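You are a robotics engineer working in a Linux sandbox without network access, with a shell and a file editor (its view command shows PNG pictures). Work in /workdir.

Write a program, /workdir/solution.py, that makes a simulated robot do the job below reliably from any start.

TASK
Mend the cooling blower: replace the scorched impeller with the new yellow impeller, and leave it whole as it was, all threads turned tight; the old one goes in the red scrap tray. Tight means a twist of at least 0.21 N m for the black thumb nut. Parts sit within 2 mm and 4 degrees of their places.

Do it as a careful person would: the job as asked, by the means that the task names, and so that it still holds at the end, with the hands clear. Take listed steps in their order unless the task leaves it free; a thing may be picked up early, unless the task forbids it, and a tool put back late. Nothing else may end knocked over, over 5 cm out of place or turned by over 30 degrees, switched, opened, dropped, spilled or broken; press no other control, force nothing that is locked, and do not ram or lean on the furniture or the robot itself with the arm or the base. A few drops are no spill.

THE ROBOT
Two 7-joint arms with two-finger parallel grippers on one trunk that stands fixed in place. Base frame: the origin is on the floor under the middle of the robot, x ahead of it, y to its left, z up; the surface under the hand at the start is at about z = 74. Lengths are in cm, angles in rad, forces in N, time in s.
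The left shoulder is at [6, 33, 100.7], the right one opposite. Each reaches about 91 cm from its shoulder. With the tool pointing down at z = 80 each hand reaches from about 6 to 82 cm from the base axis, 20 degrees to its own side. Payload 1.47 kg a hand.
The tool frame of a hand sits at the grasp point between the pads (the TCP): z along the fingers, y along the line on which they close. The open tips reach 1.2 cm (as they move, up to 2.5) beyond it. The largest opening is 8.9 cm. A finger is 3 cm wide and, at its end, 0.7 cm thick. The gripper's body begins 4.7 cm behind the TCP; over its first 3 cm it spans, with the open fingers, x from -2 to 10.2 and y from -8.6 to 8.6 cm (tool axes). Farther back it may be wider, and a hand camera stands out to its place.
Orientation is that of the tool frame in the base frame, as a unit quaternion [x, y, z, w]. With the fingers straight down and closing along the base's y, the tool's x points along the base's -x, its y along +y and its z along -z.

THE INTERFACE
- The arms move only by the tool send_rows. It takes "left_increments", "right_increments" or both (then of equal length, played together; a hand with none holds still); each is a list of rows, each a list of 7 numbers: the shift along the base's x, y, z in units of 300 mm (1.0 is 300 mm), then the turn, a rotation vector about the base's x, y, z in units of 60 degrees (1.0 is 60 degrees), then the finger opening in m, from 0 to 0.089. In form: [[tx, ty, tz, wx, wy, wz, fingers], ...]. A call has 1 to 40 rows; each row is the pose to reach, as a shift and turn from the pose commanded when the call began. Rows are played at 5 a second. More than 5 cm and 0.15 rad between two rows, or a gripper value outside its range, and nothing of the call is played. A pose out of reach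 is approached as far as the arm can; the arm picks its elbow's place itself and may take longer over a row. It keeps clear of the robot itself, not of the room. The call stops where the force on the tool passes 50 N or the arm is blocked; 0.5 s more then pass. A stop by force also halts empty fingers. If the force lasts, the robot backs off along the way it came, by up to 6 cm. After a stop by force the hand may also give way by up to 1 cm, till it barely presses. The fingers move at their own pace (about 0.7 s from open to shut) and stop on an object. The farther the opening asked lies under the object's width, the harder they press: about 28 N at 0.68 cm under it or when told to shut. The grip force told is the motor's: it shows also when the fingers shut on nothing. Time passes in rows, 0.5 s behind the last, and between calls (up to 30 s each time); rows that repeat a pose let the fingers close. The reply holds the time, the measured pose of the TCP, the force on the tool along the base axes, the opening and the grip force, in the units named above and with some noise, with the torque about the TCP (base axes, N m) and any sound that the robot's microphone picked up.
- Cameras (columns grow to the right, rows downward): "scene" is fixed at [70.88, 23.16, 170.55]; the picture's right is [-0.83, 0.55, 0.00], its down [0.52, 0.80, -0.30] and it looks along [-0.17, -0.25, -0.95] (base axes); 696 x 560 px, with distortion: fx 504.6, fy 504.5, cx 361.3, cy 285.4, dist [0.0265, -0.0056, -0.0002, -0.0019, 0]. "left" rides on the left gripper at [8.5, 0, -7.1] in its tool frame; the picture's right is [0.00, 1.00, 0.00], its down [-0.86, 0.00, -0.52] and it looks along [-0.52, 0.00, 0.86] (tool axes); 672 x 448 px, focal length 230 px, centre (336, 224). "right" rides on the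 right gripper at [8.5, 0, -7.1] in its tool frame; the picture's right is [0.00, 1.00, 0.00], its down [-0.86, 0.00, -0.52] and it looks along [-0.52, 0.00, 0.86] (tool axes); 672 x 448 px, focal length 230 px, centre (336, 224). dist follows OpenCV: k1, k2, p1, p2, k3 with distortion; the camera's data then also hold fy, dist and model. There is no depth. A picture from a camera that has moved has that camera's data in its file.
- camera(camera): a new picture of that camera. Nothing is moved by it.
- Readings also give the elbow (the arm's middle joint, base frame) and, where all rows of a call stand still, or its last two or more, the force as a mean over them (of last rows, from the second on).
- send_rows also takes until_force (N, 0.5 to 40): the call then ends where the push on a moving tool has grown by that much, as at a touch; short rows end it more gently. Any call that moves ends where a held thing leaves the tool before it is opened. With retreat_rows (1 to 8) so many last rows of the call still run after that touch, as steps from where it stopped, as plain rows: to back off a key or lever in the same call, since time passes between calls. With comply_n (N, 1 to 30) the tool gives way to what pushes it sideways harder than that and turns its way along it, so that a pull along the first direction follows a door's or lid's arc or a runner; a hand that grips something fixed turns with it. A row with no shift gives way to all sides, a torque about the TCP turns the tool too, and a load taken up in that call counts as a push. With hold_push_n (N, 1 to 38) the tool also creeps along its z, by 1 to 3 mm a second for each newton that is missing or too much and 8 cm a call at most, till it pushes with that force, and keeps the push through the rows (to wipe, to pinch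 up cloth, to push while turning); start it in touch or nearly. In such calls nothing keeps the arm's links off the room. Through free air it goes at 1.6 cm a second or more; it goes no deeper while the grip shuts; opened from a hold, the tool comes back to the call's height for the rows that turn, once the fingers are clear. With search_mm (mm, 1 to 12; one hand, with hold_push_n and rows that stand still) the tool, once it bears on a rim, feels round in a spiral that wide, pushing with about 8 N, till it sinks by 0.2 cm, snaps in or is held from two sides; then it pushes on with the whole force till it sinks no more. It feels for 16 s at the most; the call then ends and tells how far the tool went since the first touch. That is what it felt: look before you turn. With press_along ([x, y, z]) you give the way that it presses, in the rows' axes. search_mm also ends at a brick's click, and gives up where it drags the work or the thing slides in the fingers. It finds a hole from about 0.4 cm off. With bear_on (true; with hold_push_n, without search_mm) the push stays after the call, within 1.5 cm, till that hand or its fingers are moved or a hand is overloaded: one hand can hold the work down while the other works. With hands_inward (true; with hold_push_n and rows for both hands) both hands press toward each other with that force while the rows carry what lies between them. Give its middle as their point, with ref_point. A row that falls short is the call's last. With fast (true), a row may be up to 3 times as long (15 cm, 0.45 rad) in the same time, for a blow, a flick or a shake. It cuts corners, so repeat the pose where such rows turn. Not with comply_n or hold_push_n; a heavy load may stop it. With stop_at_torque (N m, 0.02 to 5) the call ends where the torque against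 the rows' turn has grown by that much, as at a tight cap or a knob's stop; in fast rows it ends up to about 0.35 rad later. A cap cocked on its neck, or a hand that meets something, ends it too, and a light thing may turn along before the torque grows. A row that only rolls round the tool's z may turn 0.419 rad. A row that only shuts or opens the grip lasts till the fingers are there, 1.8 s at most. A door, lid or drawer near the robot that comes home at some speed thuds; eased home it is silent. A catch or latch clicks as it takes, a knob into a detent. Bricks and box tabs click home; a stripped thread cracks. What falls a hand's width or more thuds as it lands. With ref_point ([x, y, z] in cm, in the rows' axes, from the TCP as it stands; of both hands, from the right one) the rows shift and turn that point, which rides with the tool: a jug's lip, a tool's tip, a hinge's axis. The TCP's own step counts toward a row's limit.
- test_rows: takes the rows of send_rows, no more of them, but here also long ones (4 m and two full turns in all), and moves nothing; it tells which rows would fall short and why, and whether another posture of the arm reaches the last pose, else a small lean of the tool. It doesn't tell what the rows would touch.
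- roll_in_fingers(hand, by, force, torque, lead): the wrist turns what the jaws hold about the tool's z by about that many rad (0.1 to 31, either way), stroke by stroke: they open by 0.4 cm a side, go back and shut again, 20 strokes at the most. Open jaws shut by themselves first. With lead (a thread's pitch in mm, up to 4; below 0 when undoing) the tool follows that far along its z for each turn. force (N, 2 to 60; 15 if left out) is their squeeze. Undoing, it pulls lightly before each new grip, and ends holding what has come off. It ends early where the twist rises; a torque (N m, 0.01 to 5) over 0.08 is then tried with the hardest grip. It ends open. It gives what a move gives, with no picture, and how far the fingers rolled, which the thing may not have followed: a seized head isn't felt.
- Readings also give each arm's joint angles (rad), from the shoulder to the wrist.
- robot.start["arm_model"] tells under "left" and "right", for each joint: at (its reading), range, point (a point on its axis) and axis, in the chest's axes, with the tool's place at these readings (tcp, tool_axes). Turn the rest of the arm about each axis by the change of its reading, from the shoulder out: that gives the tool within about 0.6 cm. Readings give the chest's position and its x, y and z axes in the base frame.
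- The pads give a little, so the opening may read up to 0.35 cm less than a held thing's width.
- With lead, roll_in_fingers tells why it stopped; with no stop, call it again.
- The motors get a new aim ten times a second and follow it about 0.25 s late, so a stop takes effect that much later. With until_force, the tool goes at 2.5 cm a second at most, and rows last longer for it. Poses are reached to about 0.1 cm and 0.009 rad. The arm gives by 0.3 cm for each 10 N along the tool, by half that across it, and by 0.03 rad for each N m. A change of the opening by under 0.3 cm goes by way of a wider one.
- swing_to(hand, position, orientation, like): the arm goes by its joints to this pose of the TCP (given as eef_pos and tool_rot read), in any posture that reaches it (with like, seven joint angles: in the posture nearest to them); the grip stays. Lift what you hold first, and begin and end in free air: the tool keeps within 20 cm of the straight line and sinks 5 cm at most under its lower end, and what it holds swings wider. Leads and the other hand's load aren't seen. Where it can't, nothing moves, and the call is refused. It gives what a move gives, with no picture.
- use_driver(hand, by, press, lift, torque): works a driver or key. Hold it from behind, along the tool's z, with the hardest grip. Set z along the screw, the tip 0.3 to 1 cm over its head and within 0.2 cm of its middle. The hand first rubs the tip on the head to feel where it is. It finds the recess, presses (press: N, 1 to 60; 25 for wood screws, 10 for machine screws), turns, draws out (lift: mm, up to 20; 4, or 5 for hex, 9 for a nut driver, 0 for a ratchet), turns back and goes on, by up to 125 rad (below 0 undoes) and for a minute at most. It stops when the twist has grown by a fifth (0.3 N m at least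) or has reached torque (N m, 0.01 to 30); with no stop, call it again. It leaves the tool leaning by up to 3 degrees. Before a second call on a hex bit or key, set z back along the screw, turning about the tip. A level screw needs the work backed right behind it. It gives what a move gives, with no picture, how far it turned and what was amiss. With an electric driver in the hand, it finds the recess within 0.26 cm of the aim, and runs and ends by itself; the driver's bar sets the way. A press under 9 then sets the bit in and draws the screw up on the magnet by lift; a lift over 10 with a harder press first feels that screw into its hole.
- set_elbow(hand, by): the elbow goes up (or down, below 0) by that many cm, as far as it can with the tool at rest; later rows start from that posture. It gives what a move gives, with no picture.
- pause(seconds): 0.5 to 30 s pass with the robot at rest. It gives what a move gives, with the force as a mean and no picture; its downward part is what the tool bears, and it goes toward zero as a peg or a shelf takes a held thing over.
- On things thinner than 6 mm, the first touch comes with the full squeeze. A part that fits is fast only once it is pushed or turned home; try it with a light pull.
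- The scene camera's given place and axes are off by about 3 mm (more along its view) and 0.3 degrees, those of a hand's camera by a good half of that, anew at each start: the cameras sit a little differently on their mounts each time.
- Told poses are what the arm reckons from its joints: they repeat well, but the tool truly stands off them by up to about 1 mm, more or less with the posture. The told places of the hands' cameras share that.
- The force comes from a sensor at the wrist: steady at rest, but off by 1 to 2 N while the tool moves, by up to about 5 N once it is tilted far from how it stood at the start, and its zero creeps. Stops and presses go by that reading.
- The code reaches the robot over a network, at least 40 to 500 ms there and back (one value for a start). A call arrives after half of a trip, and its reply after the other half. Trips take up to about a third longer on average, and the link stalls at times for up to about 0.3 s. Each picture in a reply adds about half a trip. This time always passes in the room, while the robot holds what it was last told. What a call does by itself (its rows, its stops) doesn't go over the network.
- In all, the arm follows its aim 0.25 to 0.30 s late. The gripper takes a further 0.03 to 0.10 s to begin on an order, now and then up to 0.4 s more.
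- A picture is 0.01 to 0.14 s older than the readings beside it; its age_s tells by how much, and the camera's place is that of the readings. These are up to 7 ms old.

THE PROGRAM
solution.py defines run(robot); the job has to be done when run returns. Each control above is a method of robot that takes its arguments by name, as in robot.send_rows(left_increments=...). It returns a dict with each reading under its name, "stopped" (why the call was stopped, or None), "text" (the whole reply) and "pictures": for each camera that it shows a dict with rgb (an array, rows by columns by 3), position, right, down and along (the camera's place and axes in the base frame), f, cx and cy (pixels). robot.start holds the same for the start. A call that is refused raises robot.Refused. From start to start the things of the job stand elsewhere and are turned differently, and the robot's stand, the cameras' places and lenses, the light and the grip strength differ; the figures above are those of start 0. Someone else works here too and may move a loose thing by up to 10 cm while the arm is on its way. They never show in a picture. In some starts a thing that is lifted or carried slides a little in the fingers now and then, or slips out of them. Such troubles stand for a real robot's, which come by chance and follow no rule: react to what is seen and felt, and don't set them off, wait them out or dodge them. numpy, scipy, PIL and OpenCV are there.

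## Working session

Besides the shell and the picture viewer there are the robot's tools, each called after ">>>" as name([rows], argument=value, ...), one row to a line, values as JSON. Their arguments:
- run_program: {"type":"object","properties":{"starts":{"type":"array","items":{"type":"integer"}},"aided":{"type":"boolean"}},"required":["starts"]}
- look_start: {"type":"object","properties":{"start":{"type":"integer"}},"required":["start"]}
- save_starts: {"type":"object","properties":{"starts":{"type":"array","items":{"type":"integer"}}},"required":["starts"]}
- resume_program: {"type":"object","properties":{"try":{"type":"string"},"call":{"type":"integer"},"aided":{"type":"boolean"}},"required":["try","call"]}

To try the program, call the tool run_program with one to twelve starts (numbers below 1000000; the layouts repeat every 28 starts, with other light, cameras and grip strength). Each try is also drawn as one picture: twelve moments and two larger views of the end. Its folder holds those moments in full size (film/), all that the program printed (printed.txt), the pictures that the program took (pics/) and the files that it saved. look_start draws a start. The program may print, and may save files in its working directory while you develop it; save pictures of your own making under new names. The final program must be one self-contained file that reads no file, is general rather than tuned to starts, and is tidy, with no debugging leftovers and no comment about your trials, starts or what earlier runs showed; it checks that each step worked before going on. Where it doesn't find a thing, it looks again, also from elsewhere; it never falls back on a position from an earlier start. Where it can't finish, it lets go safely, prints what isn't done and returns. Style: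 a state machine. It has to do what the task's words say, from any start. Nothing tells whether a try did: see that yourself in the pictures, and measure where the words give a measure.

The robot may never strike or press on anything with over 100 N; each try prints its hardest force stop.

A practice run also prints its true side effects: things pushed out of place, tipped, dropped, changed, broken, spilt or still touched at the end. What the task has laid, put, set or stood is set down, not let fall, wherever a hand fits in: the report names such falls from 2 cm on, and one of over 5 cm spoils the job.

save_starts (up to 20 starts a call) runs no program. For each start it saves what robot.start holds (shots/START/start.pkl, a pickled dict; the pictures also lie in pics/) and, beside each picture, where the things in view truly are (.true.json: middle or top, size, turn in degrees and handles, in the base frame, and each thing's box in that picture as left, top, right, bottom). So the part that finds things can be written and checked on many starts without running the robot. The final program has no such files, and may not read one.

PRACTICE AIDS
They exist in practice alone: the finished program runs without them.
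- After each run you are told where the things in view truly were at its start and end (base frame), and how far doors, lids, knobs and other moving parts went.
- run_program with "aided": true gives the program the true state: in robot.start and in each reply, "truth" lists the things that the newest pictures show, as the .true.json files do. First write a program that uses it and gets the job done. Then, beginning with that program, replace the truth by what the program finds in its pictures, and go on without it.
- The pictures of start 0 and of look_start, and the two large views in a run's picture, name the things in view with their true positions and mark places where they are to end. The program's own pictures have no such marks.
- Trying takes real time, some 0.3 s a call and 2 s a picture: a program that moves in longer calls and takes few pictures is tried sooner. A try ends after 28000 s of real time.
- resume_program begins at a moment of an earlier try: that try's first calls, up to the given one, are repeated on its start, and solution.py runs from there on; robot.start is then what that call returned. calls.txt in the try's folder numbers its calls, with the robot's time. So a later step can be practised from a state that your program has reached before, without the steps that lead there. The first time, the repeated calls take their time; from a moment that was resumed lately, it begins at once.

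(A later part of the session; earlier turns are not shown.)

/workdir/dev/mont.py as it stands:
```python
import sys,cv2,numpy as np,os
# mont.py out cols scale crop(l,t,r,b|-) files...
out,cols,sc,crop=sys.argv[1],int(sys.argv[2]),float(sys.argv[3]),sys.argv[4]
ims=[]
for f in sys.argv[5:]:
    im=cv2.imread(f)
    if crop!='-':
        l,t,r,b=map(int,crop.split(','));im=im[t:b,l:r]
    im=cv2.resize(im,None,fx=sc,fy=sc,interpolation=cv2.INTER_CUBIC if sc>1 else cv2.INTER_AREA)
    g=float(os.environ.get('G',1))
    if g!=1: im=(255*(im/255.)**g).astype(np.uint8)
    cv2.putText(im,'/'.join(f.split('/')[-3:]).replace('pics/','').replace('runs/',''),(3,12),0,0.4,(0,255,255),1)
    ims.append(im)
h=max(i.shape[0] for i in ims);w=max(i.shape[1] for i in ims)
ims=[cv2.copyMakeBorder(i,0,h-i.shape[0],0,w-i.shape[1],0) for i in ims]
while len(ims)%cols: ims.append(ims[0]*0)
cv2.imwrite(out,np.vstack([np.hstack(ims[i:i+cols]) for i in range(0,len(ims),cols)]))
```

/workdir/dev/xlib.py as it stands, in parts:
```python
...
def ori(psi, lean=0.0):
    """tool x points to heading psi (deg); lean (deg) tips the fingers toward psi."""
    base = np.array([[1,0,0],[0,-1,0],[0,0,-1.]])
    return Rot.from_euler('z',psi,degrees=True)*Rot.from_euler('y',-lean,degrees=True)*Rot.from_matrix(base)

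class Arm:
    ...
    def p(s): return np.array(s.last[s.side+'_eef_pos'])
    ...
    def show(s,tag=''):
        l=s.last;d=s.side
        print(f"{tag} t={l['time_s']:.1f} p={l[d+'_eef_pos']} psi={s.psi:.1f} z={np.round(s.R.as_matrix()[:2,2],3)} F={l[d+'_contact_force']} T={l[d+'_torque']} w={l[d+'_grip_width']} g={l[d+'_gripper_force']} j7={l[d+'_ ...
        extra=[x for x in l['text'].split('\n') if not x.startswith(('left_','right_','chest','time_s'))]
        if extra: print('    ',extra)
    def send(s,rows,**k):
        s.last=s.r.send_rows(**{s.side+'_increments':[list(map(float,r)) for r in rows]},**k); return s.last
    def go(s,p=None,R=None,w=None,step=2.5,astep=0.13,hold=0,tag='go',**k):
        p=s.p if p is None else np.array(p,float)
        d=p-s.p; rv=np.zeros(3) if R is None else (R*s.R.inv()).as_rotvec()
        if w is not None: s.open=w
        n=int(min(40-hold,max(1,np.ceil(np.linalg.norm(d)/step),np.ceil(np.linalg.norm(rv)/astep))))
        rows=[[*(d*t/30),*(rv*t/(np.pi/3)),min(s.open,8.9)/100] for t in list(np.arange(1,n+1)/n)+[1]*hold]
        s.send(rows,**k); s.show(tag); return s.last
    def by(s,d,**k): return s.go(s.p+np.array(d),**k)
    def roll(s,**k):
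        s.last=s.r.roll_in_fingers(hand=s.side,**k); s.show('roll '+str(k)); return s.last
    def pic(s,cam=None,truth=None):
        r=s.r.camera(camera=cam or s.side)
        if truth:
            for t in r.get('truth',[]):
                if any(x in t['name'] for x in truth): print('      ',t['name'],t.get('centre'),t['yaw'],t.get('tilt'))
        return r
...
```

View /tmp/a.png

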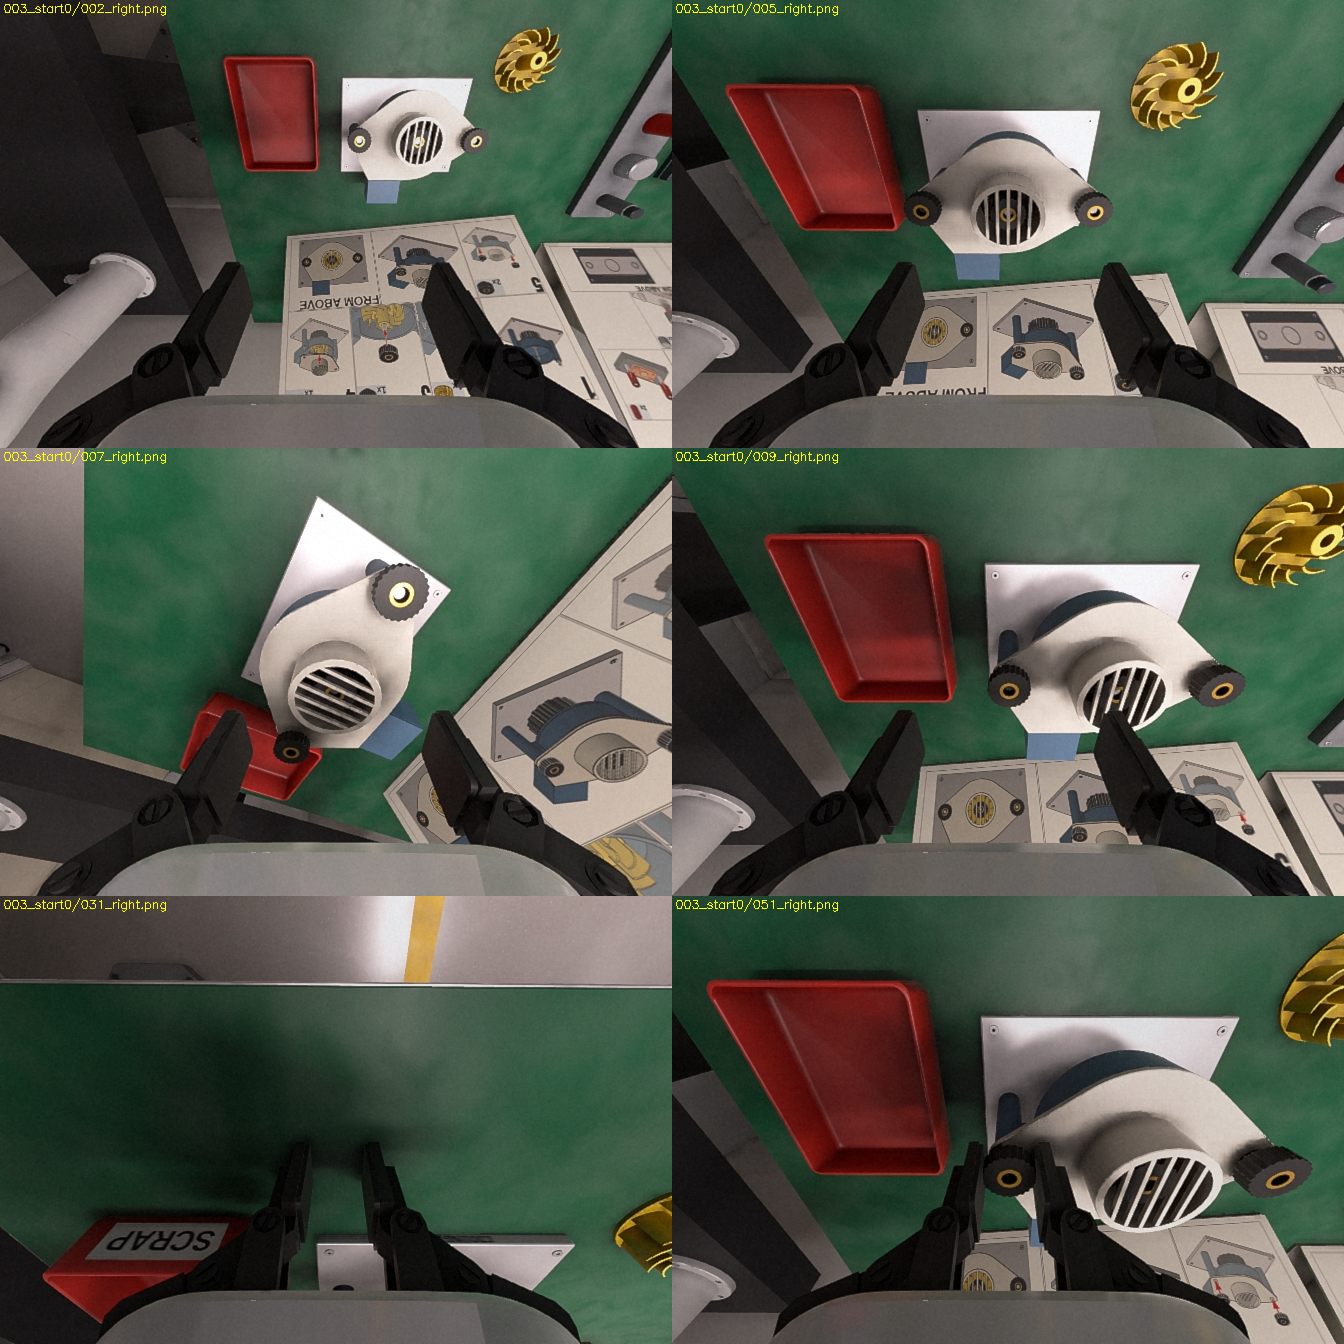

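```bash
cd /workdir; sed -i "s/('left_','right_','chest','time_s')/('left','right','chest','time_s','stopped')/; s/stop={l\['stopped'\]}/stop={str(l['stopped'])[:90]}/" dev/xlib.py
cat >> dev/xlib.py <<'E'
def turn_to(a,psi,p=None,**k):
    cur=(a.psi-30+180)%360-180+30
    while abs(psi-cur)>150:
        cur+=np.sign(psi-cur)*140; a.go(None,ori(cur))
    a.go(p,ori(psi),**k)
def put(a,xy,z,psi,w):
    a.by([0,0,4]); turn_to(a,psi); a.go([*xy,a.p[2]]); a.go([*xy,z+1.0])
    a.by([0,0,-2],step=0.2,until_force=3,tag='touch'); a.go(w=w); a.by([0,0,5]); a.pic(truth=['thumb','cover','impel']); a.go([*xy,90])
E
cat > dev/e2.py <<'E'
def undo(a):
    for i in range(5):
        a.roll(by=-31,force=30,lead=-1.25)
        if a.last['right_gripper_force']>3: break
    a.open=2.2
    a.pic(truth=['thumb','scorched'])
def run(robot):
    a=Arm(robot,'right')
    undo(a)
    put(a,[38,11],76.7,90,4.5)
    a.go([54.7,-3,88]);a.go([54.7,-3,86]);a.pic()
    turn_to(a,60,[68.3,-3,88]); a.go([68.3,-3,84.6],step=1)
    a.go(w=2.3,tag='grip')
    undo(a)
    put(a,[43,12],76.7,90,4.5)
    a.go([61.5,-3,90],ori(90),w=7); a.pic()
    a.go([61.5,-3,84.6],step=1); a.go(w=3.5,tag='grip'); a.pic()
    a.by([0,0,2],step=0.5); a.pic(truth=['cover'])
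    put(a,[57,11.5],77.2,90,7)
    a.go([61.5,-3,90],ori(90),w=4.5); a.pic()
    a.go([61.5,-3,85.0],step=1); a.go(w=2.3,tag='grip'); a.pic()
    a.roll(by=-3,force=30,lead=-1.25); a.pic(truth=['thumb','scorched'])
E
cat dev/xlib.py dev/e2.py > solution.py
```

```text
(no output)
```

>>> resume_program(try="003_start0", call=48, aided=true)

```text
start 0: the program ran to its end; ended at 522 s after 54 calls; force stops 0; side effects: none; picture: runs/004_start0/film.png
truly, at the start (base frame, cm): yellow impeller middle [76.4, 5.2, 75.6], turned 87.0 degrees; blower cover middle [61.5, -3.1, 82.9], turned 180.0 degrees; black thumb nut middle [61.5, -3.0, 82.9], turned 180.0 degrees; black thumb nut middle [68.3, -3.0, 82.5], turned 180.0 degrees; black thumb nut middle [54.7, -3.0, 82.5], turned 180.0 degrees; scorched impeller middle [61.5, -3.0, 80.6], turned 180.0 degrees; scrap tray top [43.8, -1.5, 74.4], turned 180.0 degrees; red scrap tray middle [43.8, -1.5, 75.8], turned 180.0 degrees; leaflet middle [64.5, -29.5, 87.3], turned -173.0 degrees
truly, at the end (base frame, cm): yellow impeller middle [76.4, 5.2, 75.6], turned 87.0 degrees; blower cover middle [57.0, 11.4, 76.2], turned 179.0 degrees; black thumb nut middle [61.5, -3.0, 83.0], turned -7.0 degrees; black thumb nut middle [49.3, 8.2, 74.9], turned -144.0 degrees; black thumb nut middle [44.8, 2.7, 75.1], turned -30.0 degrees; scorched impeller middle [61.5, -3.0, 80.6], turned -180.0 degrees; scrap tray top [43.8, -1.5, 74.4], turned 180.0 degrees; red scrap tray middle [43.8, -1.5, 75.8], turned 180.0 degrees; leaflet middle [64.4, -30.5, 87.3], turned -171.0 degrees; red stop collar middle [97.5, -2.0, 77.4], turned 180.0 degrees; knurled cap nut middle [97.5, -8.0, 76.6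], turned 180.0 degrees; red stop collar middle [97.5, 4.0, 77.4], turned 180.0 degrees; black staking punch middle [97.5, -14.0, 77.6], turned 180.0 degrees; brass anvil bush middle [97.5, 10.0, 75.4], turned 180.0 degrees
5.62 g=28.1 j7=-0.518 stop=None
     ['stops so far: 1']
go t=487.8 p=[61.54, -2.99, 90.6] psi=90.0 z=[ 0.003 -0.008] F=[-0.2, 0.1, -0.3] T=[0.0, -0.03, 0.0] w=5.62 g=28.0 j7=-0.522 stop=None
     ['stops so far: 1']
go t=490.0 p=[57.02, 11.53, 90.63] psi=90.0 z=[ 0.003 -0.008] F=[-0.6, 0.3, -0.7] T=[-0.03, -0.09, 0.0] w=5.62 g=27.8 j7=-0.442 stop=None
     ['stops so far: 1']
go t=491.5 p=[57.02, 11.53, 78.44] psi=90.1 z=[-0.003 -0.008] F=[1.4, 0.7, 3.4] T=[-0.14, 0.23, 0.01] w=5.62 g=28.2 j7=-0.384 stop=None
     ['stops so far: 1']
touch t=492.7 p=[57.03, 11.42, 78.43] psi=89.8 z=[-0.    -0.006] F=[0.0, 0.4, 1.2] T=[0.03, 0.06, -0.05] w=5.62 g=28.2 j7=-0.379 stop=stopped in row 3 (right hand): the force on the tool changed by as much as was asked; the 
     ['stops so far: 1']
go t=493.7 p=[57.03, 11.42, 78.42] psi=89.8 z=[-0.    -0.006] F=[-0.3, 0.1, 0.5] T=[-0.01, -0.05, 0.0] w=6.94 g=0.2 j7=-0.379 stop=None
     ['stops so far: 1']
go t=494.8 p=[57.04, 11.4, 83.37] psi=90.0 z=[ 0.001 -0.004] F=[-0.3, -0.3, 0.3] T=[0.04, -0.05, 0.0] w=6.94 g=0.2 j7=-0.394 stop=None
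     ['stops so far: 1']
       yellow impeller [76.4, 5.2, 75.6] 87.0 0
       blower cover [57.0, 11.4, 76.2] 179.0 7
       black thumb nut [61.5, -3.0, 82.9] 180.0 0
       black thumb nut [49.3, 8.2, 74.9] -144.0 9
       black thumb nut [44.8, 2.7, 75.1] -30.0 0
       scorched impeller [61.5, -3.0, 80.6] 180.0 0
go t=496.1 p=[57.04, 11.5, 89.98] psi=89.8 z=[ 0.001 -0.004] F=[-0.4, 0.2, 0.3] T=[-0.02, -0.07, 0.0] w=6.94 g=0.1 j7=-0.433 stop=None
     ['stops so far: 1']
go t=498.1 p=[61.32, -2.91, 90.09] psi=90.2 z=[ 0.001 -0.004] F=[-0.7, 0.2, 0.5] T=[-0.03, -0.09, 0.01] w=4.49 g=0.1 j7=-0.515 stop=None
     ['stops so far: 1']
go t=499.9 p=[61.64, -3.07, 84.93] psi=90.2 z=[ 0.001 -0.004] F=[-0.2, 0.1, 0.5] T=[-0.02, -0.04, 0.0] w=4.49 g=0.1 j7=-0.501 stop=None
     ['stops so far: 1']
grip t=501.1 p=[61.49, -3.02, 84.91] psi=90.2 z=[-0.001 -0.004] F=[-2.8, 0.3, 0.4] T=[0.05, -0.01, -0.03] w=2.81 g=15.9 j7=-0.499 stop=None
     ['stops so far: 1']
roll {'by': -3, 'force': 30, 'lead': -1.25} t=522.4 p=[61.46, -2.98, 84.86] psi=142.4 z=[ 0.002 -0.007] F=[-0.2, 0.2, 0.4] T=[-0.02, -0.04, 0.0] w=4.17 g=0.1 j7=-1.452 stop=None
     ['stops so far: 1', 'fingers rolled: -3.002', 'strokes: 3']
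       black thumb nut [61.5, -3.0, 83.0] -7.0 0
       black thumb nut [49.3, 8.2, 74.9] -144.0 9
       black thumb nut [44.8, 2.7, 75.1] -30.0 0
       scorched impeller [61.5, -3.0, 80.6] -180.0 0
```

```bash
cd /workdir; ls runs
```

```text
003_start0
004_start0
```

```bash
cd /workdir; sed -i "s/'time_s','stopped')/'time_s','stopped','stops so')/" dev/xlib.py; grep -v "\['stops so far: 1'\]" runs/004_start0/printed.txt | grep -v "yellow\|scorched\|cover" | cut -c1-230 | head -64; ls runs/004_start0/pics | grep png
```

```text
roll {'by': -31, 'force': 30, 'lead': -1.25} t=252.1 p=[54.63, -3.08, 85.79] psi=-139.9 z=[0.01  0.008] F=[0.0, 0.0, 0.1] T=[0.01, 0.01, -0.01] w=2.81 g=28.2 j7=-2.974 stop=it has come off its thread and is still held
     ['fingers rolled: -15.708', 'strokes: 6']
       black thumb nut [61.5, -3.0, 82.9] 180.0 0
       black thumb nut [68.3, -3.0, 82.5] 180.0 0
       black thumb nut [54.7, -3.1, 83.8] -50.0 0
go t=253.2 p=[54.65, -3.0, 89.8] psi=-139.9 z=[0.01  0.008] F=[0.1, 0.0, 0.0] T=[0.02, 0.01, -0.02] w=2.81 g=17.5 j7=-3.004 stop=None
go t=254.7 p=[54.18, -2.48, 90.34] psi=-112.6 z=[0.011 0.024] F=[-0.5, 0.2, 0.6] T=[0.0, -0.06, -0.01] w=2.81 g=16.8 j7=-3.07 stop=stopped in row 5 (right hand): the arm was blocked (forearm on something outside); the com
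     ['the right forearm leant on something, up to 38 N', 'stops so far: 1']
go t=259.7 p=[54.12, -2.51, 90.16] psi=90.0 z=[0. 0.] F=[-0.1, 0.2, 0.4] T=[-0.03, -0.02, 0.0] w=2.81 g=17.3 j7=-0.379 stop=None
     ['the right forearm leant on something, up to 12 N', 'stops so far: 1']
go t=261.3 p=[46.57, 3.77, 90.17] psi=89.8 z=[-0.001  0.001] F=[-0.2, 0.0, 0.5] T=[0.01, -0.03, 0.0] w=2.81 g=17.4 j7=-0.183 stop=None
go t=262.1 p=[46.6, 3.75, 90.16] psi=89.8 z=[-0.001  0.001] F=[-0.1, 0.0, 0.2] T=[0.01, -0.01, -0.01] w=2.81 g=17.6 j7=-0.183 stop=None
touch t=264.7 p=[46.62, 3.75, 88.17] psi=89.8 z=[-0.004  0.001] F=[0.0, -0.1, 0.1] T=[0.04, 0.01, -0.01] w=2.81 g=17.4 j7=-0.171 stop=None
go t=265.7 p=[46.62, 3.75, 88.16] psi=89.8 z=[-0.004  0.001] F=[0.1, -0.2, 0.0] T=[0.03, 0.01, -0.01] w=4.45 g=0.1 j7=-0.171 stop=None
     ['heard: thud', 'stops so far: 1']
go t=266.9 p=[46.64, 3.74, 93.14] psi=89.8 z=[-0.004  0.001] F=[-0.3, -0.3, 0.3] T=[0.06, -0.04, -0.02] w=4.45 g=0.1 j7=-0.253 stop=None
       black thumb nut [61.5, -3.0, 82.9] 180.0 0
       black thumb nut [68.3, -3.0, 82.5] 180.0 0
       black thumb nut [44.8, 2.7, 75.1] -30.0 0
go t=267.8 p=[46.63, 3.77, 93.18] psi=89.8 z=[-0.004  0.001] F=[-0.1, -0.1, 0.2] T=[0.02, -0.03, -0.02] w=4.45 g=0.1 j7=-0.253 stop=None
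go t=269.4 p=[54.66, -2.94, 87.97] psi=89.8 z=[-0.006  0.003] F=[-0.5, 0.4, 0.3] T=[-0.03, -0.07, -0.01] w=4.45 g=0.0 j7=-0.428 stop=None
go t=270.2 p=[54.69, -3.06, 85.97] psi=89.8 z=[-0.004  0.001] F=[0.1, 0.0, 0.2] T=[0.01, 0.02, -0.01] w=4.49 g=0.1 j7=-0.419 stop=None
go t=272.1 p=[68.29, -2.98, 88.03] psi=60.0 z=[ 0.003 -0.001] F=[0.1, -0.1, -0.1] T=[0.01, 0.0, -0.01] w=4.45 g=0.0 j7=-0.271 stop=None
go t=273.4 p=[68.36, -3.06, 84.64] psi=60.1 z=[ 0.005 -0.001] F=[0.1, -0.2, 0.5] T=[0.04, 0.01, 0.0] w=4.45 g=0.0 j7=-0.241 stop=None
grip t=274.4 p=[68.25, -2.98, 84.62] psi=60.3 z=[ 0.001 -0.002] F=[-2.7, 0.2, 0.3] T=[0.02, 0.0, -0.05] w=2.81 g=16.3 j7=-0.243 stop=None
roll {'by': -31, 'force': 30, 'lead': -1.25} t=340.6 p=[68.27, -3.03, 84.92] psi=-160.1 z=[-0.009  0.015] F=[-0.1, -0.3, 0.3] T=[0.05, -0.02, -0.01] w=4.21 g=0.0 j7=-2.805 stop=None
     ['stops so far: 1', 'fingers rolled: -15.01', 'strokes: 6']
roll {'by': -31, 'force': 30, 'lead': -1.25} t=404.6 p=[68.31, -3.0, 85.17] psi=-159.5 z=[-0.011  0.006] F=[-0.2, 0.1, 0.2] T=[0.0, -0.03, -0.01] w=4.17 g=0.1 j7=-2.861 stop=None
     ['stops so far: 1', 'fingers rolled: -12.566', 'strokes: 5']
roll {'by': -31, 'force': 30, 'lead': -1.25} t=464.7 p=[68.21, -2.99, 85.92] psi=-169.7 z=[-0.013  0.007] F=[-0.4, 0.1, 0.1] T=[-0.01, -0.06, -0.01] w=2.77 g=28.1 j7=-2.7 stop=it has come off its thread and is still held
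     ['stops so far: 1', 'fingers rolled: -12.392', 'strokes: 5']
       black thumb nut [61.5, -3.0, 82.9] 180.0 0
       black thumb nut [68.3, -3.0, 83.8] -47.0 1
       black thumb nut [44.8, 2.7, 75.1] -30.0 0
go t=466.0 p=[68.21, -2.95, 89.91] psi=-169.7 z=[-0.013  0.007] F=[-0.5, 0.3, 0.6] T=[-0.05, -0.07, 0.0] w=2.77 g=17.2 j7=-2.717 stop=None
go t=469.4 p=[68.27, -3.01, 89.91] psi=89.9 z=[0.    0.003] F=[-0.4, -0.2, 0.1] T=[0.04, -0.06, 0.01] w=2.77 g=17.7 j7=-1.04 stop=None
go t=473.1 p=[49.29, 8.23, 89.9] psi=90.1 z=[0.003 0.003] F=[-0.5, 0.0, 0.3] T=[0.01, -0.07, 0.0] w=2.77 g=17.4 j7=-0.199 stop=None
go t=473.9 p=[49.32, 8.22, 89.9] psi=90.0 z=[0.003 0.003] F=[-0.3, 0.2, 0.2] T=[-0.02, -0.04, 0.0] w=2.77 g=17.1 j7=-0.199 stop=None
touch t=476.5 p=[49.3, 8.21, 87.94] psi=90.0 z=[0.004 0.001] F=[-0.2, 0.0, 0.3] T=[0.02, -0.03, 0.0] w=2.77 g=17.5 j7=-0.192 stop=None
go t=477.5 p=[49.31, 8.2, 87.94] psi=90.0 z=[0.004 0.001] F=[-0.2, 0.2, 0.2] T=[-0.02, -0.03, 0.0] w=4.49 g=0.1 j7=-0.192 stop=None
     ['heard: thud', 'stops so far: 1']
go t=478.8 p=[49.43, 8.14, 92.67] psi=89.9 z=[0.    0.003] F=[2.0, -1.3, -4.1] T=[0.13, -0.02, 0.0] w=4.49 g=0.1 j7=-0.201 stop=None
       black thumb nut [61.5, -3.0, 82.9] 180.0 0
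       black thumb nut [49.3, 8.2, 74.7] -143.0 0
       black thumb nut [44.8, 2.7, 75.1] -30.0 0
go t=479.6 p=[49.34, 8.17, 92.75] psi=90.0 z=[-0.006  0.006] F=[2.7, -1.2, -3.1] T=[0.23, 0.23, 0.03] w=4.49 g=0.1 j7=-0.202 stop=None
go t=481.6 p=[61.28, -2.85, 90.1] psi=90.1 z=[0.006 0.   ] F=[-0.4, 0.2, 0.6] T=[-0.01, -0.05, 0.0] w=6.98 g=0.0 j7=-0.51 stop=None
go t=483.5 p=[61.55, -2.91, 84.66] psi=90.0 z=[0.007 0.001] F=[-0.1, 0.2, 0.6] T=[-0.01, -0.01, 0.0] w=6.98 g=0.0 j7=-0.492 stop=None
     ['the right forearm leant on something, up to 5 N', 'stops so far: 1']
grip t=484.5 p=[61.5, -3.0, 84.62] psi=90.0 z=[0.006 0.   ] F=[-0.3, 0.1, 0.5] T=[0.01, -0.05, 0.0] w=5.62 g=28.3 j7=-0.49 stop=None
go t=486.0 p=[61.54, -3.02, 86.65] psi=90.0 z=[0.006 0.   ] F=[-0.6, -0.2, 0.1] T=[0.03, -0.09, -0.02] w=5.62 g=27.8 j7=-0.501 stop=None
go t=487.0 p=[61.54, -2.98, 90.58] psi=90.0 z=[0.006 0.   ] F=[-0.5, 0.2, -0.4] T=[-0.02, -0.06, -0.01] w=5.62 g=28.1 j7=-0.518 stop=None
go t=487.8 p=[61.54, -2.99, 90.6] psi=90.0 z=[ 0.003 -0.008] F=[-0.2, 0.1, -0.3] T=[0.0, -0.03, 0.0] w=5.62 g=28.0 j7=-0.522 stop=None
go t=490.0 p=[57.02, 11.53, 90.63] psi=90.0 z=[ 0.003 -0.008] F=[-0.6, 0.3, -0.7] T=[-0.03, -0.09, 0.0] w=5.62 g=27.8 j7=-0.442 stop=None
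go t=491.5 p=[57.02, 11.53, 78.44] psi=90.1 z=[-0.003 -0.008] F=[1.4, 0.7, 3.4] T=[-0.14, 0.23, 0.01] w=5.62 g=28.2 j7=-0.384 stop=None
touch t=492.7 p=[57.03, 11.42, 78.43] psi=89.8 z=[-0.    -0.006] F=[0.0, 0.4, 1.2] T=[0.03, 0.06, -0.05] w=5.62 g=28.2 j7=-0.379 stop=stopped in row 3 (right hand): the force on the tool changed by as much as was asked; the 
go t=493.7 p=[57.03, 11.42, 78.42] psi=89.8 z=[-0.    -0.006] F=[-0.3, 0.1, 0.5] T=[-0.01, -0.05, 0.0] w=6.94 g=0.2 j7=-0.379 stop=None
go t=494.8 p=[57.04, 11.4, 83.37] psi=90.0 z=[ 0.001 -0.004] F=[-0.3, -0.3, 0.3] T=[0.04, -0.05, 0.0] w=6.94 g=0.2 j7=-0.394 stop=None
       black thumb nut [61.5, -3.0, 82.9] 180.0 0
       black thumb nut [49.3, 8.2, 74.9] -144.0 9
       black thumb nut [44.8, 2.7, 75.1] -30.0 0
go t=496.1 p=[57.04, 11.5, 89.98] psi=89.8 z=[ 0.001 -0.004] F=[-0.4, 0.2, 0.3] T=[-0.02, -0.07, 0.0] w=6.94 g=0.1 j7=-0.433 stop=None
go t=498.1 p=[61.32, -2.91, 90.09] psi=90.2 z=[ 0.001 -0.004] F=[-0.7, 0.2, 0.5] T=[-0.03, -0.09, 0.01] w=4.49 g=0.1 j7=-0.515 stop=None
go t=499.9 p=[61.64, -3.07, 84.93] psi=90.2 z=[ 0.001 -0.004] F=[-0.2, 0.1, 0.5] T=[-0.02, -0.04, 0.0] w=4.49 g=0.1 j7=-0.501 stop=None
061_right.png
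064_right.png
074_right.png
078_right.png
088_right.png
096_right.png
099_right.png
102_right.png
104_right.png
113_right.png
116_right.png
119_right.png
122_right.png
```

View /workdir/runs/004_start0/film.png

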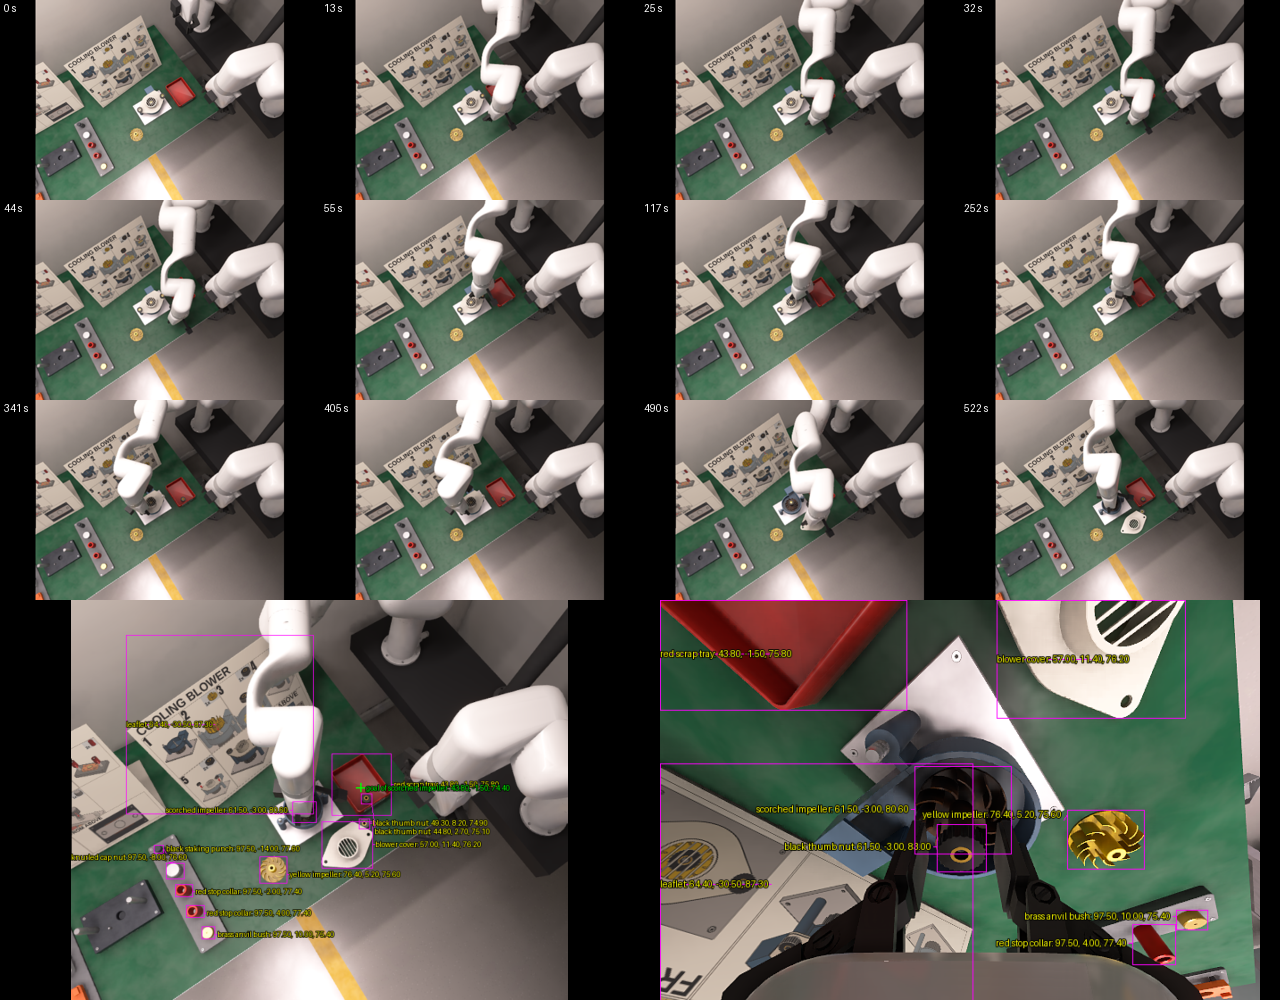

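```bash
cd /workdir; P=runs/004_start0/pics; G=0.7 python3 dev/mont.py /tmp/a.png 2 2 150,90,540,350 $P/064_right.png $P/078_right.png $P/099_right.png $P/104_right.png $P/116_right.png $P/119_right.png
```

```text
(no output)
```

View /tmp/a.png

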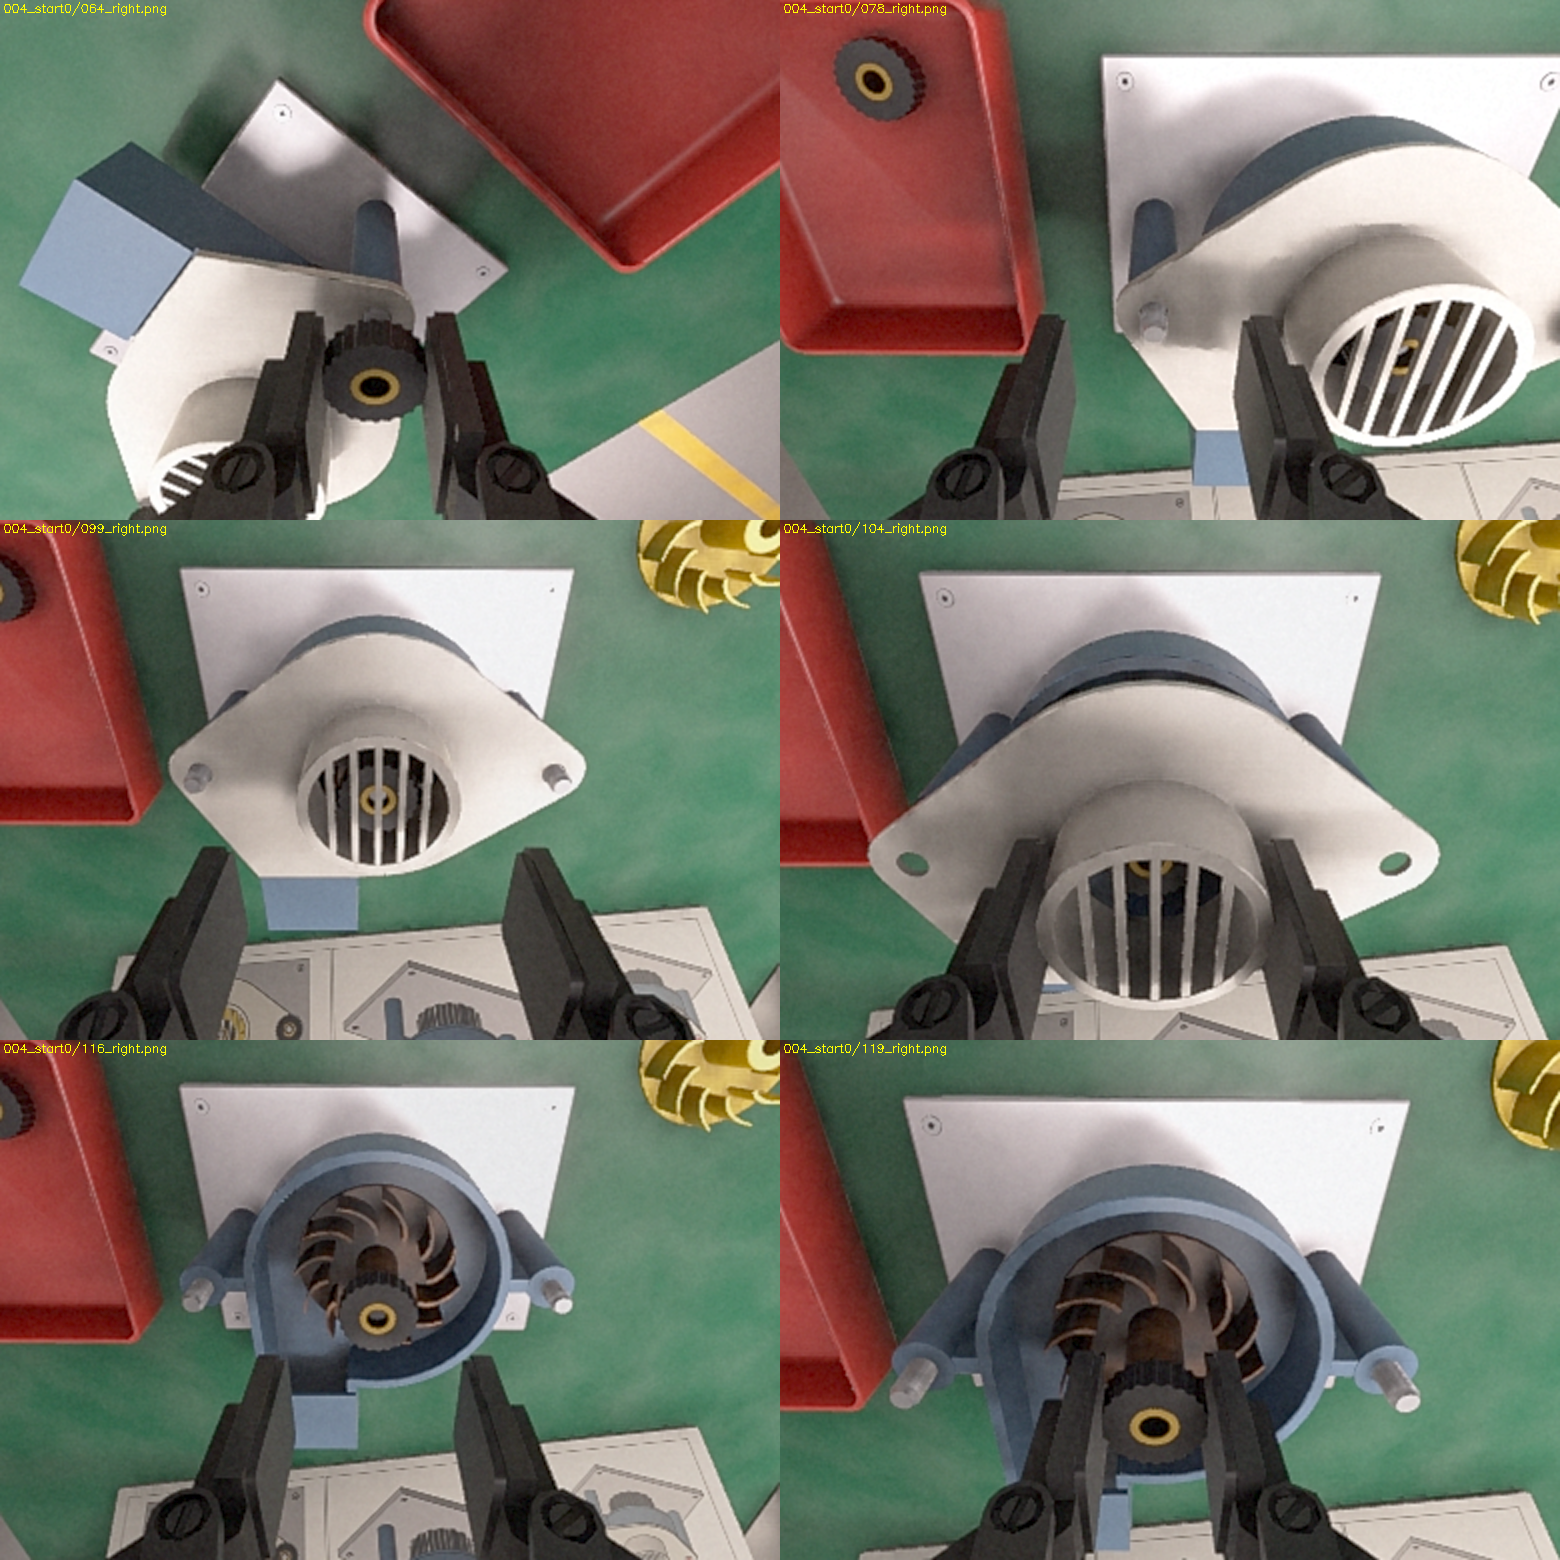

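```bash
cd /workdir; tail -2 runs/004_start0/calls.txt; sed -i "s/ j7={l\[d+'_joint angles'\]\[6\]}/ j7={l[d+'_joint angles'][6]} el={np.round(l[d+'_elbow'])}/" dev/xlib.py
cat >> dev/xlib.py <<'E'
def turn(a,ang,dz,w,per=0.4,tag='turn',**k):
    n=int(np.ceil(abs(ang)/per)); a.open=w
    a.send([[0,0,dz*i/n/30,0,0,ang*i/n/(np.pi/3),w/100] for i in range(1,n+1)],**k); a.show(tag)
def grip(a,w,tag='grip'):
    a.open=w; a.send([[0,0,0,0,0,0,w/100]]); a.show(tag)
E
cat > dev/e3.py <<'E'
def run(robot):
    a=Arm(robot,'right'); l=Arm(robot,'left')
    a.show('start'); print(a.last['right_joint angles'])
    l.go([35,45,108],ori(180))
    a.last=robot.set_elbow(hand='right',by=15); a.show('elbow'); print(a.last['right_joint angles'])
    turn_to(a,-60,[61.5,-3,84.95]); a.go([61.5,-3,84.95],ori(-60))
    for i in range(11):
        grip(a,2.4)
        turn(a,3.77,0.075,2.4)
        if i>=8:
            z=a.p[2]
            a.by([0,0,0.5],step=0.1,until_force=4,tag='pull')
            if not a.last['stopped']: break
        grip(a,3.8,'open')
        turn(a,-3.77,0,3.8,tag='back')
    a.pic(truth=['thumb'])
    put(a,[38,11],76.7,90,4.5)
    a.go([61.5,-3,90],ori(90),w=3.2); a.pic()
    a.go([61.5,-3,85]); a.pic()
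    a.by([0,0,-3],step=0.2,until_force=3,tag='touch blades')
    a.by([0,0,0.2]); grip(a,0); a.pic()
    a.by([0,0,5],step=0.5,until_force=15); a.pic(truth=['scorched'])
    a.go([43.8,-3.5,89]); a.go([43.8,-3.5,80]); a.by([0,0,-2],step=0.2,until_force=3,tag='touch'); a.go(w=3.2); a.by([0,0,5]); a.pic(truth=['scorched']); a.by([0,0,5])
    a.go([61.5,-3,89],w=8.9); a.pic(); a.go([61.5,-3,86]); a.pic()
    a.go([55,-3,87],ori(0)); a.pic()
    a.go([45,-10,105],ori(30))
    a.pic('scene')
    l.go([50,25,105],ori(-100)); l.go([65,10,92],ori(-21)); l.pic()
    l.go([76.4,5.2,86],ori(-21,15)); l.pic()
    l.go([76.4,5.2,81],ori(-21,15),w=3.2); l.pic()
E
cat dev/xlib.py dev/e3.py > solution.py
```

```text
101 522.4 s roll_in_fingers
102 522.5 s camera
```

>>> resume_program(try="004_start0", call=102, aided=true)

```text
start 0: the program ran to its end; ended at 664 s after 87 calls; force stops 0; side effects: none; picture: runs/005_start0/film.png
truly, at the start (base frame, cm): yellow impeller middle [76.4, 5.2, 75.6], turned 87.0 degrees; blower cover middle [61.5, -3.1, 82.9], turned 180.0 degrees; black thumb nut middle [61.5, -3.0, 82.9], turned 180.0 degrees; black thumb nut middle [68.3, -3.0, 82.5], turned 180.0 degrees; black thumb nut middle [54.7, -3.0, 82.5], turned 180.0 degrees; scorched impeller middle [61.5, -3.0, 80.6], turned 180.0 degrees; scrap tray top [43.8, -1.5, 74.4], turned 180.0 degrees; red scrap tray middle [43.8, -1.5, 75.8], turned 180.0 degrees; leaflet middle [64.5, -29.5, 87.3], turned -173.0 degrees
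truly, at the end (base frame, cm): yellow impeller middle [76.4, 5.2, 75.6], turned 87.0 degrees; blower cover middle [57.0, 11.4, 76.2], turned 179.0 degrees; black thumb nut middle [38.1, 11.1, 74.7], turned -69.0 degrees; black thumb nut middle [49.3, 8.2, 74.9], turned -144.0 degrees; black thumb nut middle [44.8, 2.7, 75.1], turned -30.0 degrees; scorched impeller middle [43.9, -3.5, 76.0], turned -180.0 degrees; scrap tray top [43.8, -1.5, 74.4], turned 180.0 degrees; red stop collar middle [97.5, 4.0, 77.4], turned 180.0 degrees; brass anvil bush middle [97.5, 10.0, 75.4], turned 180.0 degrees; red stop collar middle [97.5, -2.0, 77.4], turned 180.0 degrees; knurled cap nut middle [97.5, -8.0, 76.6], turned 180.0 degrees; black staking punch middle [97.5, -14.0, 77.6], turned 180.0 degrees; red scrap tray middle [43.8, -1.5, 75.8], turned 180.0 degrees; leaflet middle [64.4, -30.5, 87.3], turned -171.0 degrees
 88.66] psi=90.0 z=[-0.001  0.004] F=[-0.2, 0.5, 0.0] T=[-0.06, -0.03, 0.0] w=1.79 g=28.4 j7=-1.031 el=[ 25. -24. 122.] stop=None
       scorched impeller [61.5, -3.0, 85.6] 180.0 0
go t=639.5 p=[43.78, -3.51, 88.97] psi=90.2 z=[-0.003 -0.006] F=[-0.4, 0.4, 0.0] T=[-0.03, -0.05, 0.01] w=1.79 g=27.9 j7=-0.881 el=[ 13. -28. 129.] stop=None
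go t=640.9 p=[43.8, -3.46, 80.11] psi=90.2 z=[-0.001 -0.004] F=[-0.1, 0.6, -0.1] T=[-0.06, -0.01, 0.0] w=1.79 g=28.5 j7=-0.84 el=[ 18. -26. 127.] stop=None
touch t=642.8 p=[43.81, -3.42, 79.08] psi=90.2 z=[-0.001 -0.004] F=[-0.2, 0.5, 0.5] T=[-0.04, -0.05, 0.0] w=1.79 g=28.2 j7=-0.833 el=[ 18. -26. 127.] stop=stopped in row 7 (right hand): the force on the tool changed by as much as was asked; the 
go t=643.8 p=[43.81, -3.42, 79.08] psi=90.2 z=[-0.001 -0.004] F=[-0.3, 0.3, 0.5] T=[-0.03, -0.04, 0.0] w=3.16 g=0.0 j7=-0.833 el=[ 18. -26. 127.] stop=None
go t=645.0 p=[43.79, -3.46, 84.02] psi=90.2 z=[-0.001 -0.004] F=[-0.1, 0.5, 0.7] T=[-0.05, -0.01, 0.0] w=3.16 g=0.0 j7=-0.859 el=[ 16. -27. 128.] stop=None
       scorched impeller [43.9, -3.5, 76.0] -180.0 0
go t=646.0 p=[43.84, -3.5, 89.04] psi=90.2 z=[-0.001 -0.004] F=[-0.1, 0.1, 0.2] T=[0.01, -0.02, 0.0] w=3.16 g=0.2 j7=-0.88 el=[ 14. -28. 129.] stop=None
go t=648.2 p=[61.49, -2.96, 89.07] psi=90.1 z=[-0.001 -0.001] F=[0.1, 0.7, 0.6] T=[-0.07, 0.0, -0.01] w=8.85 g=0.0 j7=-1.019 el=[ 25. -24. 121.] stop=None
go t=649.3 p=[61.54, -3.03, 86.02] psi=90.1 z=[ 0.    -0.003] F=[0.0, 0.6, 0.4] T=[-0.07, 0.01, 0.0] w=8.85 g=0.1 j7=-1.014 el=[ 26. -24. 121.] stop=None
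go t=652.5 p=[54.97, -2.99, 86.93] psi=0.0 z=[0.002 0.004] F=[-0.4, 0.4, 0.5] T=[-0.03, -0.06, 0.0] w=8.85 g=0.0 j7=0.517 el=[ 20. -23. 125.] stop=None
go t=655.0 p=[44.9, -10.04, 104.94] psi=30.0 z=[ 0.003 -0.005] F=[0.1, 0.1, 0.2] T=[0.01, 0.04, 0.0] w=8.85 g=0.0 j7=0.017 el=[  8. -32. 130.] stop=None
go t=657.9 p=[50.06, 24.94, 105.06] psi=-99.7 z=[-0.007  0.002] F=[-0.4, 0.1, -0.5] T=[-0.02, -0.04, -0.01] w=8.89 g=0.1 j7=-1.51 el=[  8.  34. 130.] stop=None
go t=660.7 p=[64.98, 9.95, 92.0] psi=-21.0 z=[0.004 0.001] F=[-0.3, -0.2, 0.1] T=[0.0, -0.04, -0.01] w=8.89 g=0.0 j7=-0.175 el=[ 24.  21. 121.] stop=None
go t=662.6 p=[76.35, 5.33, 86.0] psi=-21.2 z=[ 0.239 -0.093] F=[-0.2, -0.3, -0.5] T=[0.03, -0.04, 0.02] w=8.89 g=0.0 j7=-0.164 el=[ 30.  20. 112.] stop=None
go t=664.2 p=[76.41, 5.14, 80.94] psi=-21.1 z=[ 0.237 -0.091] F=[0.2, -0.3, -0.8] T=[0.02, 0.02, 0.0] w=3.16 g=0.0 j7=-0.171 el=[ 31.  19. 110.] stop=None
```

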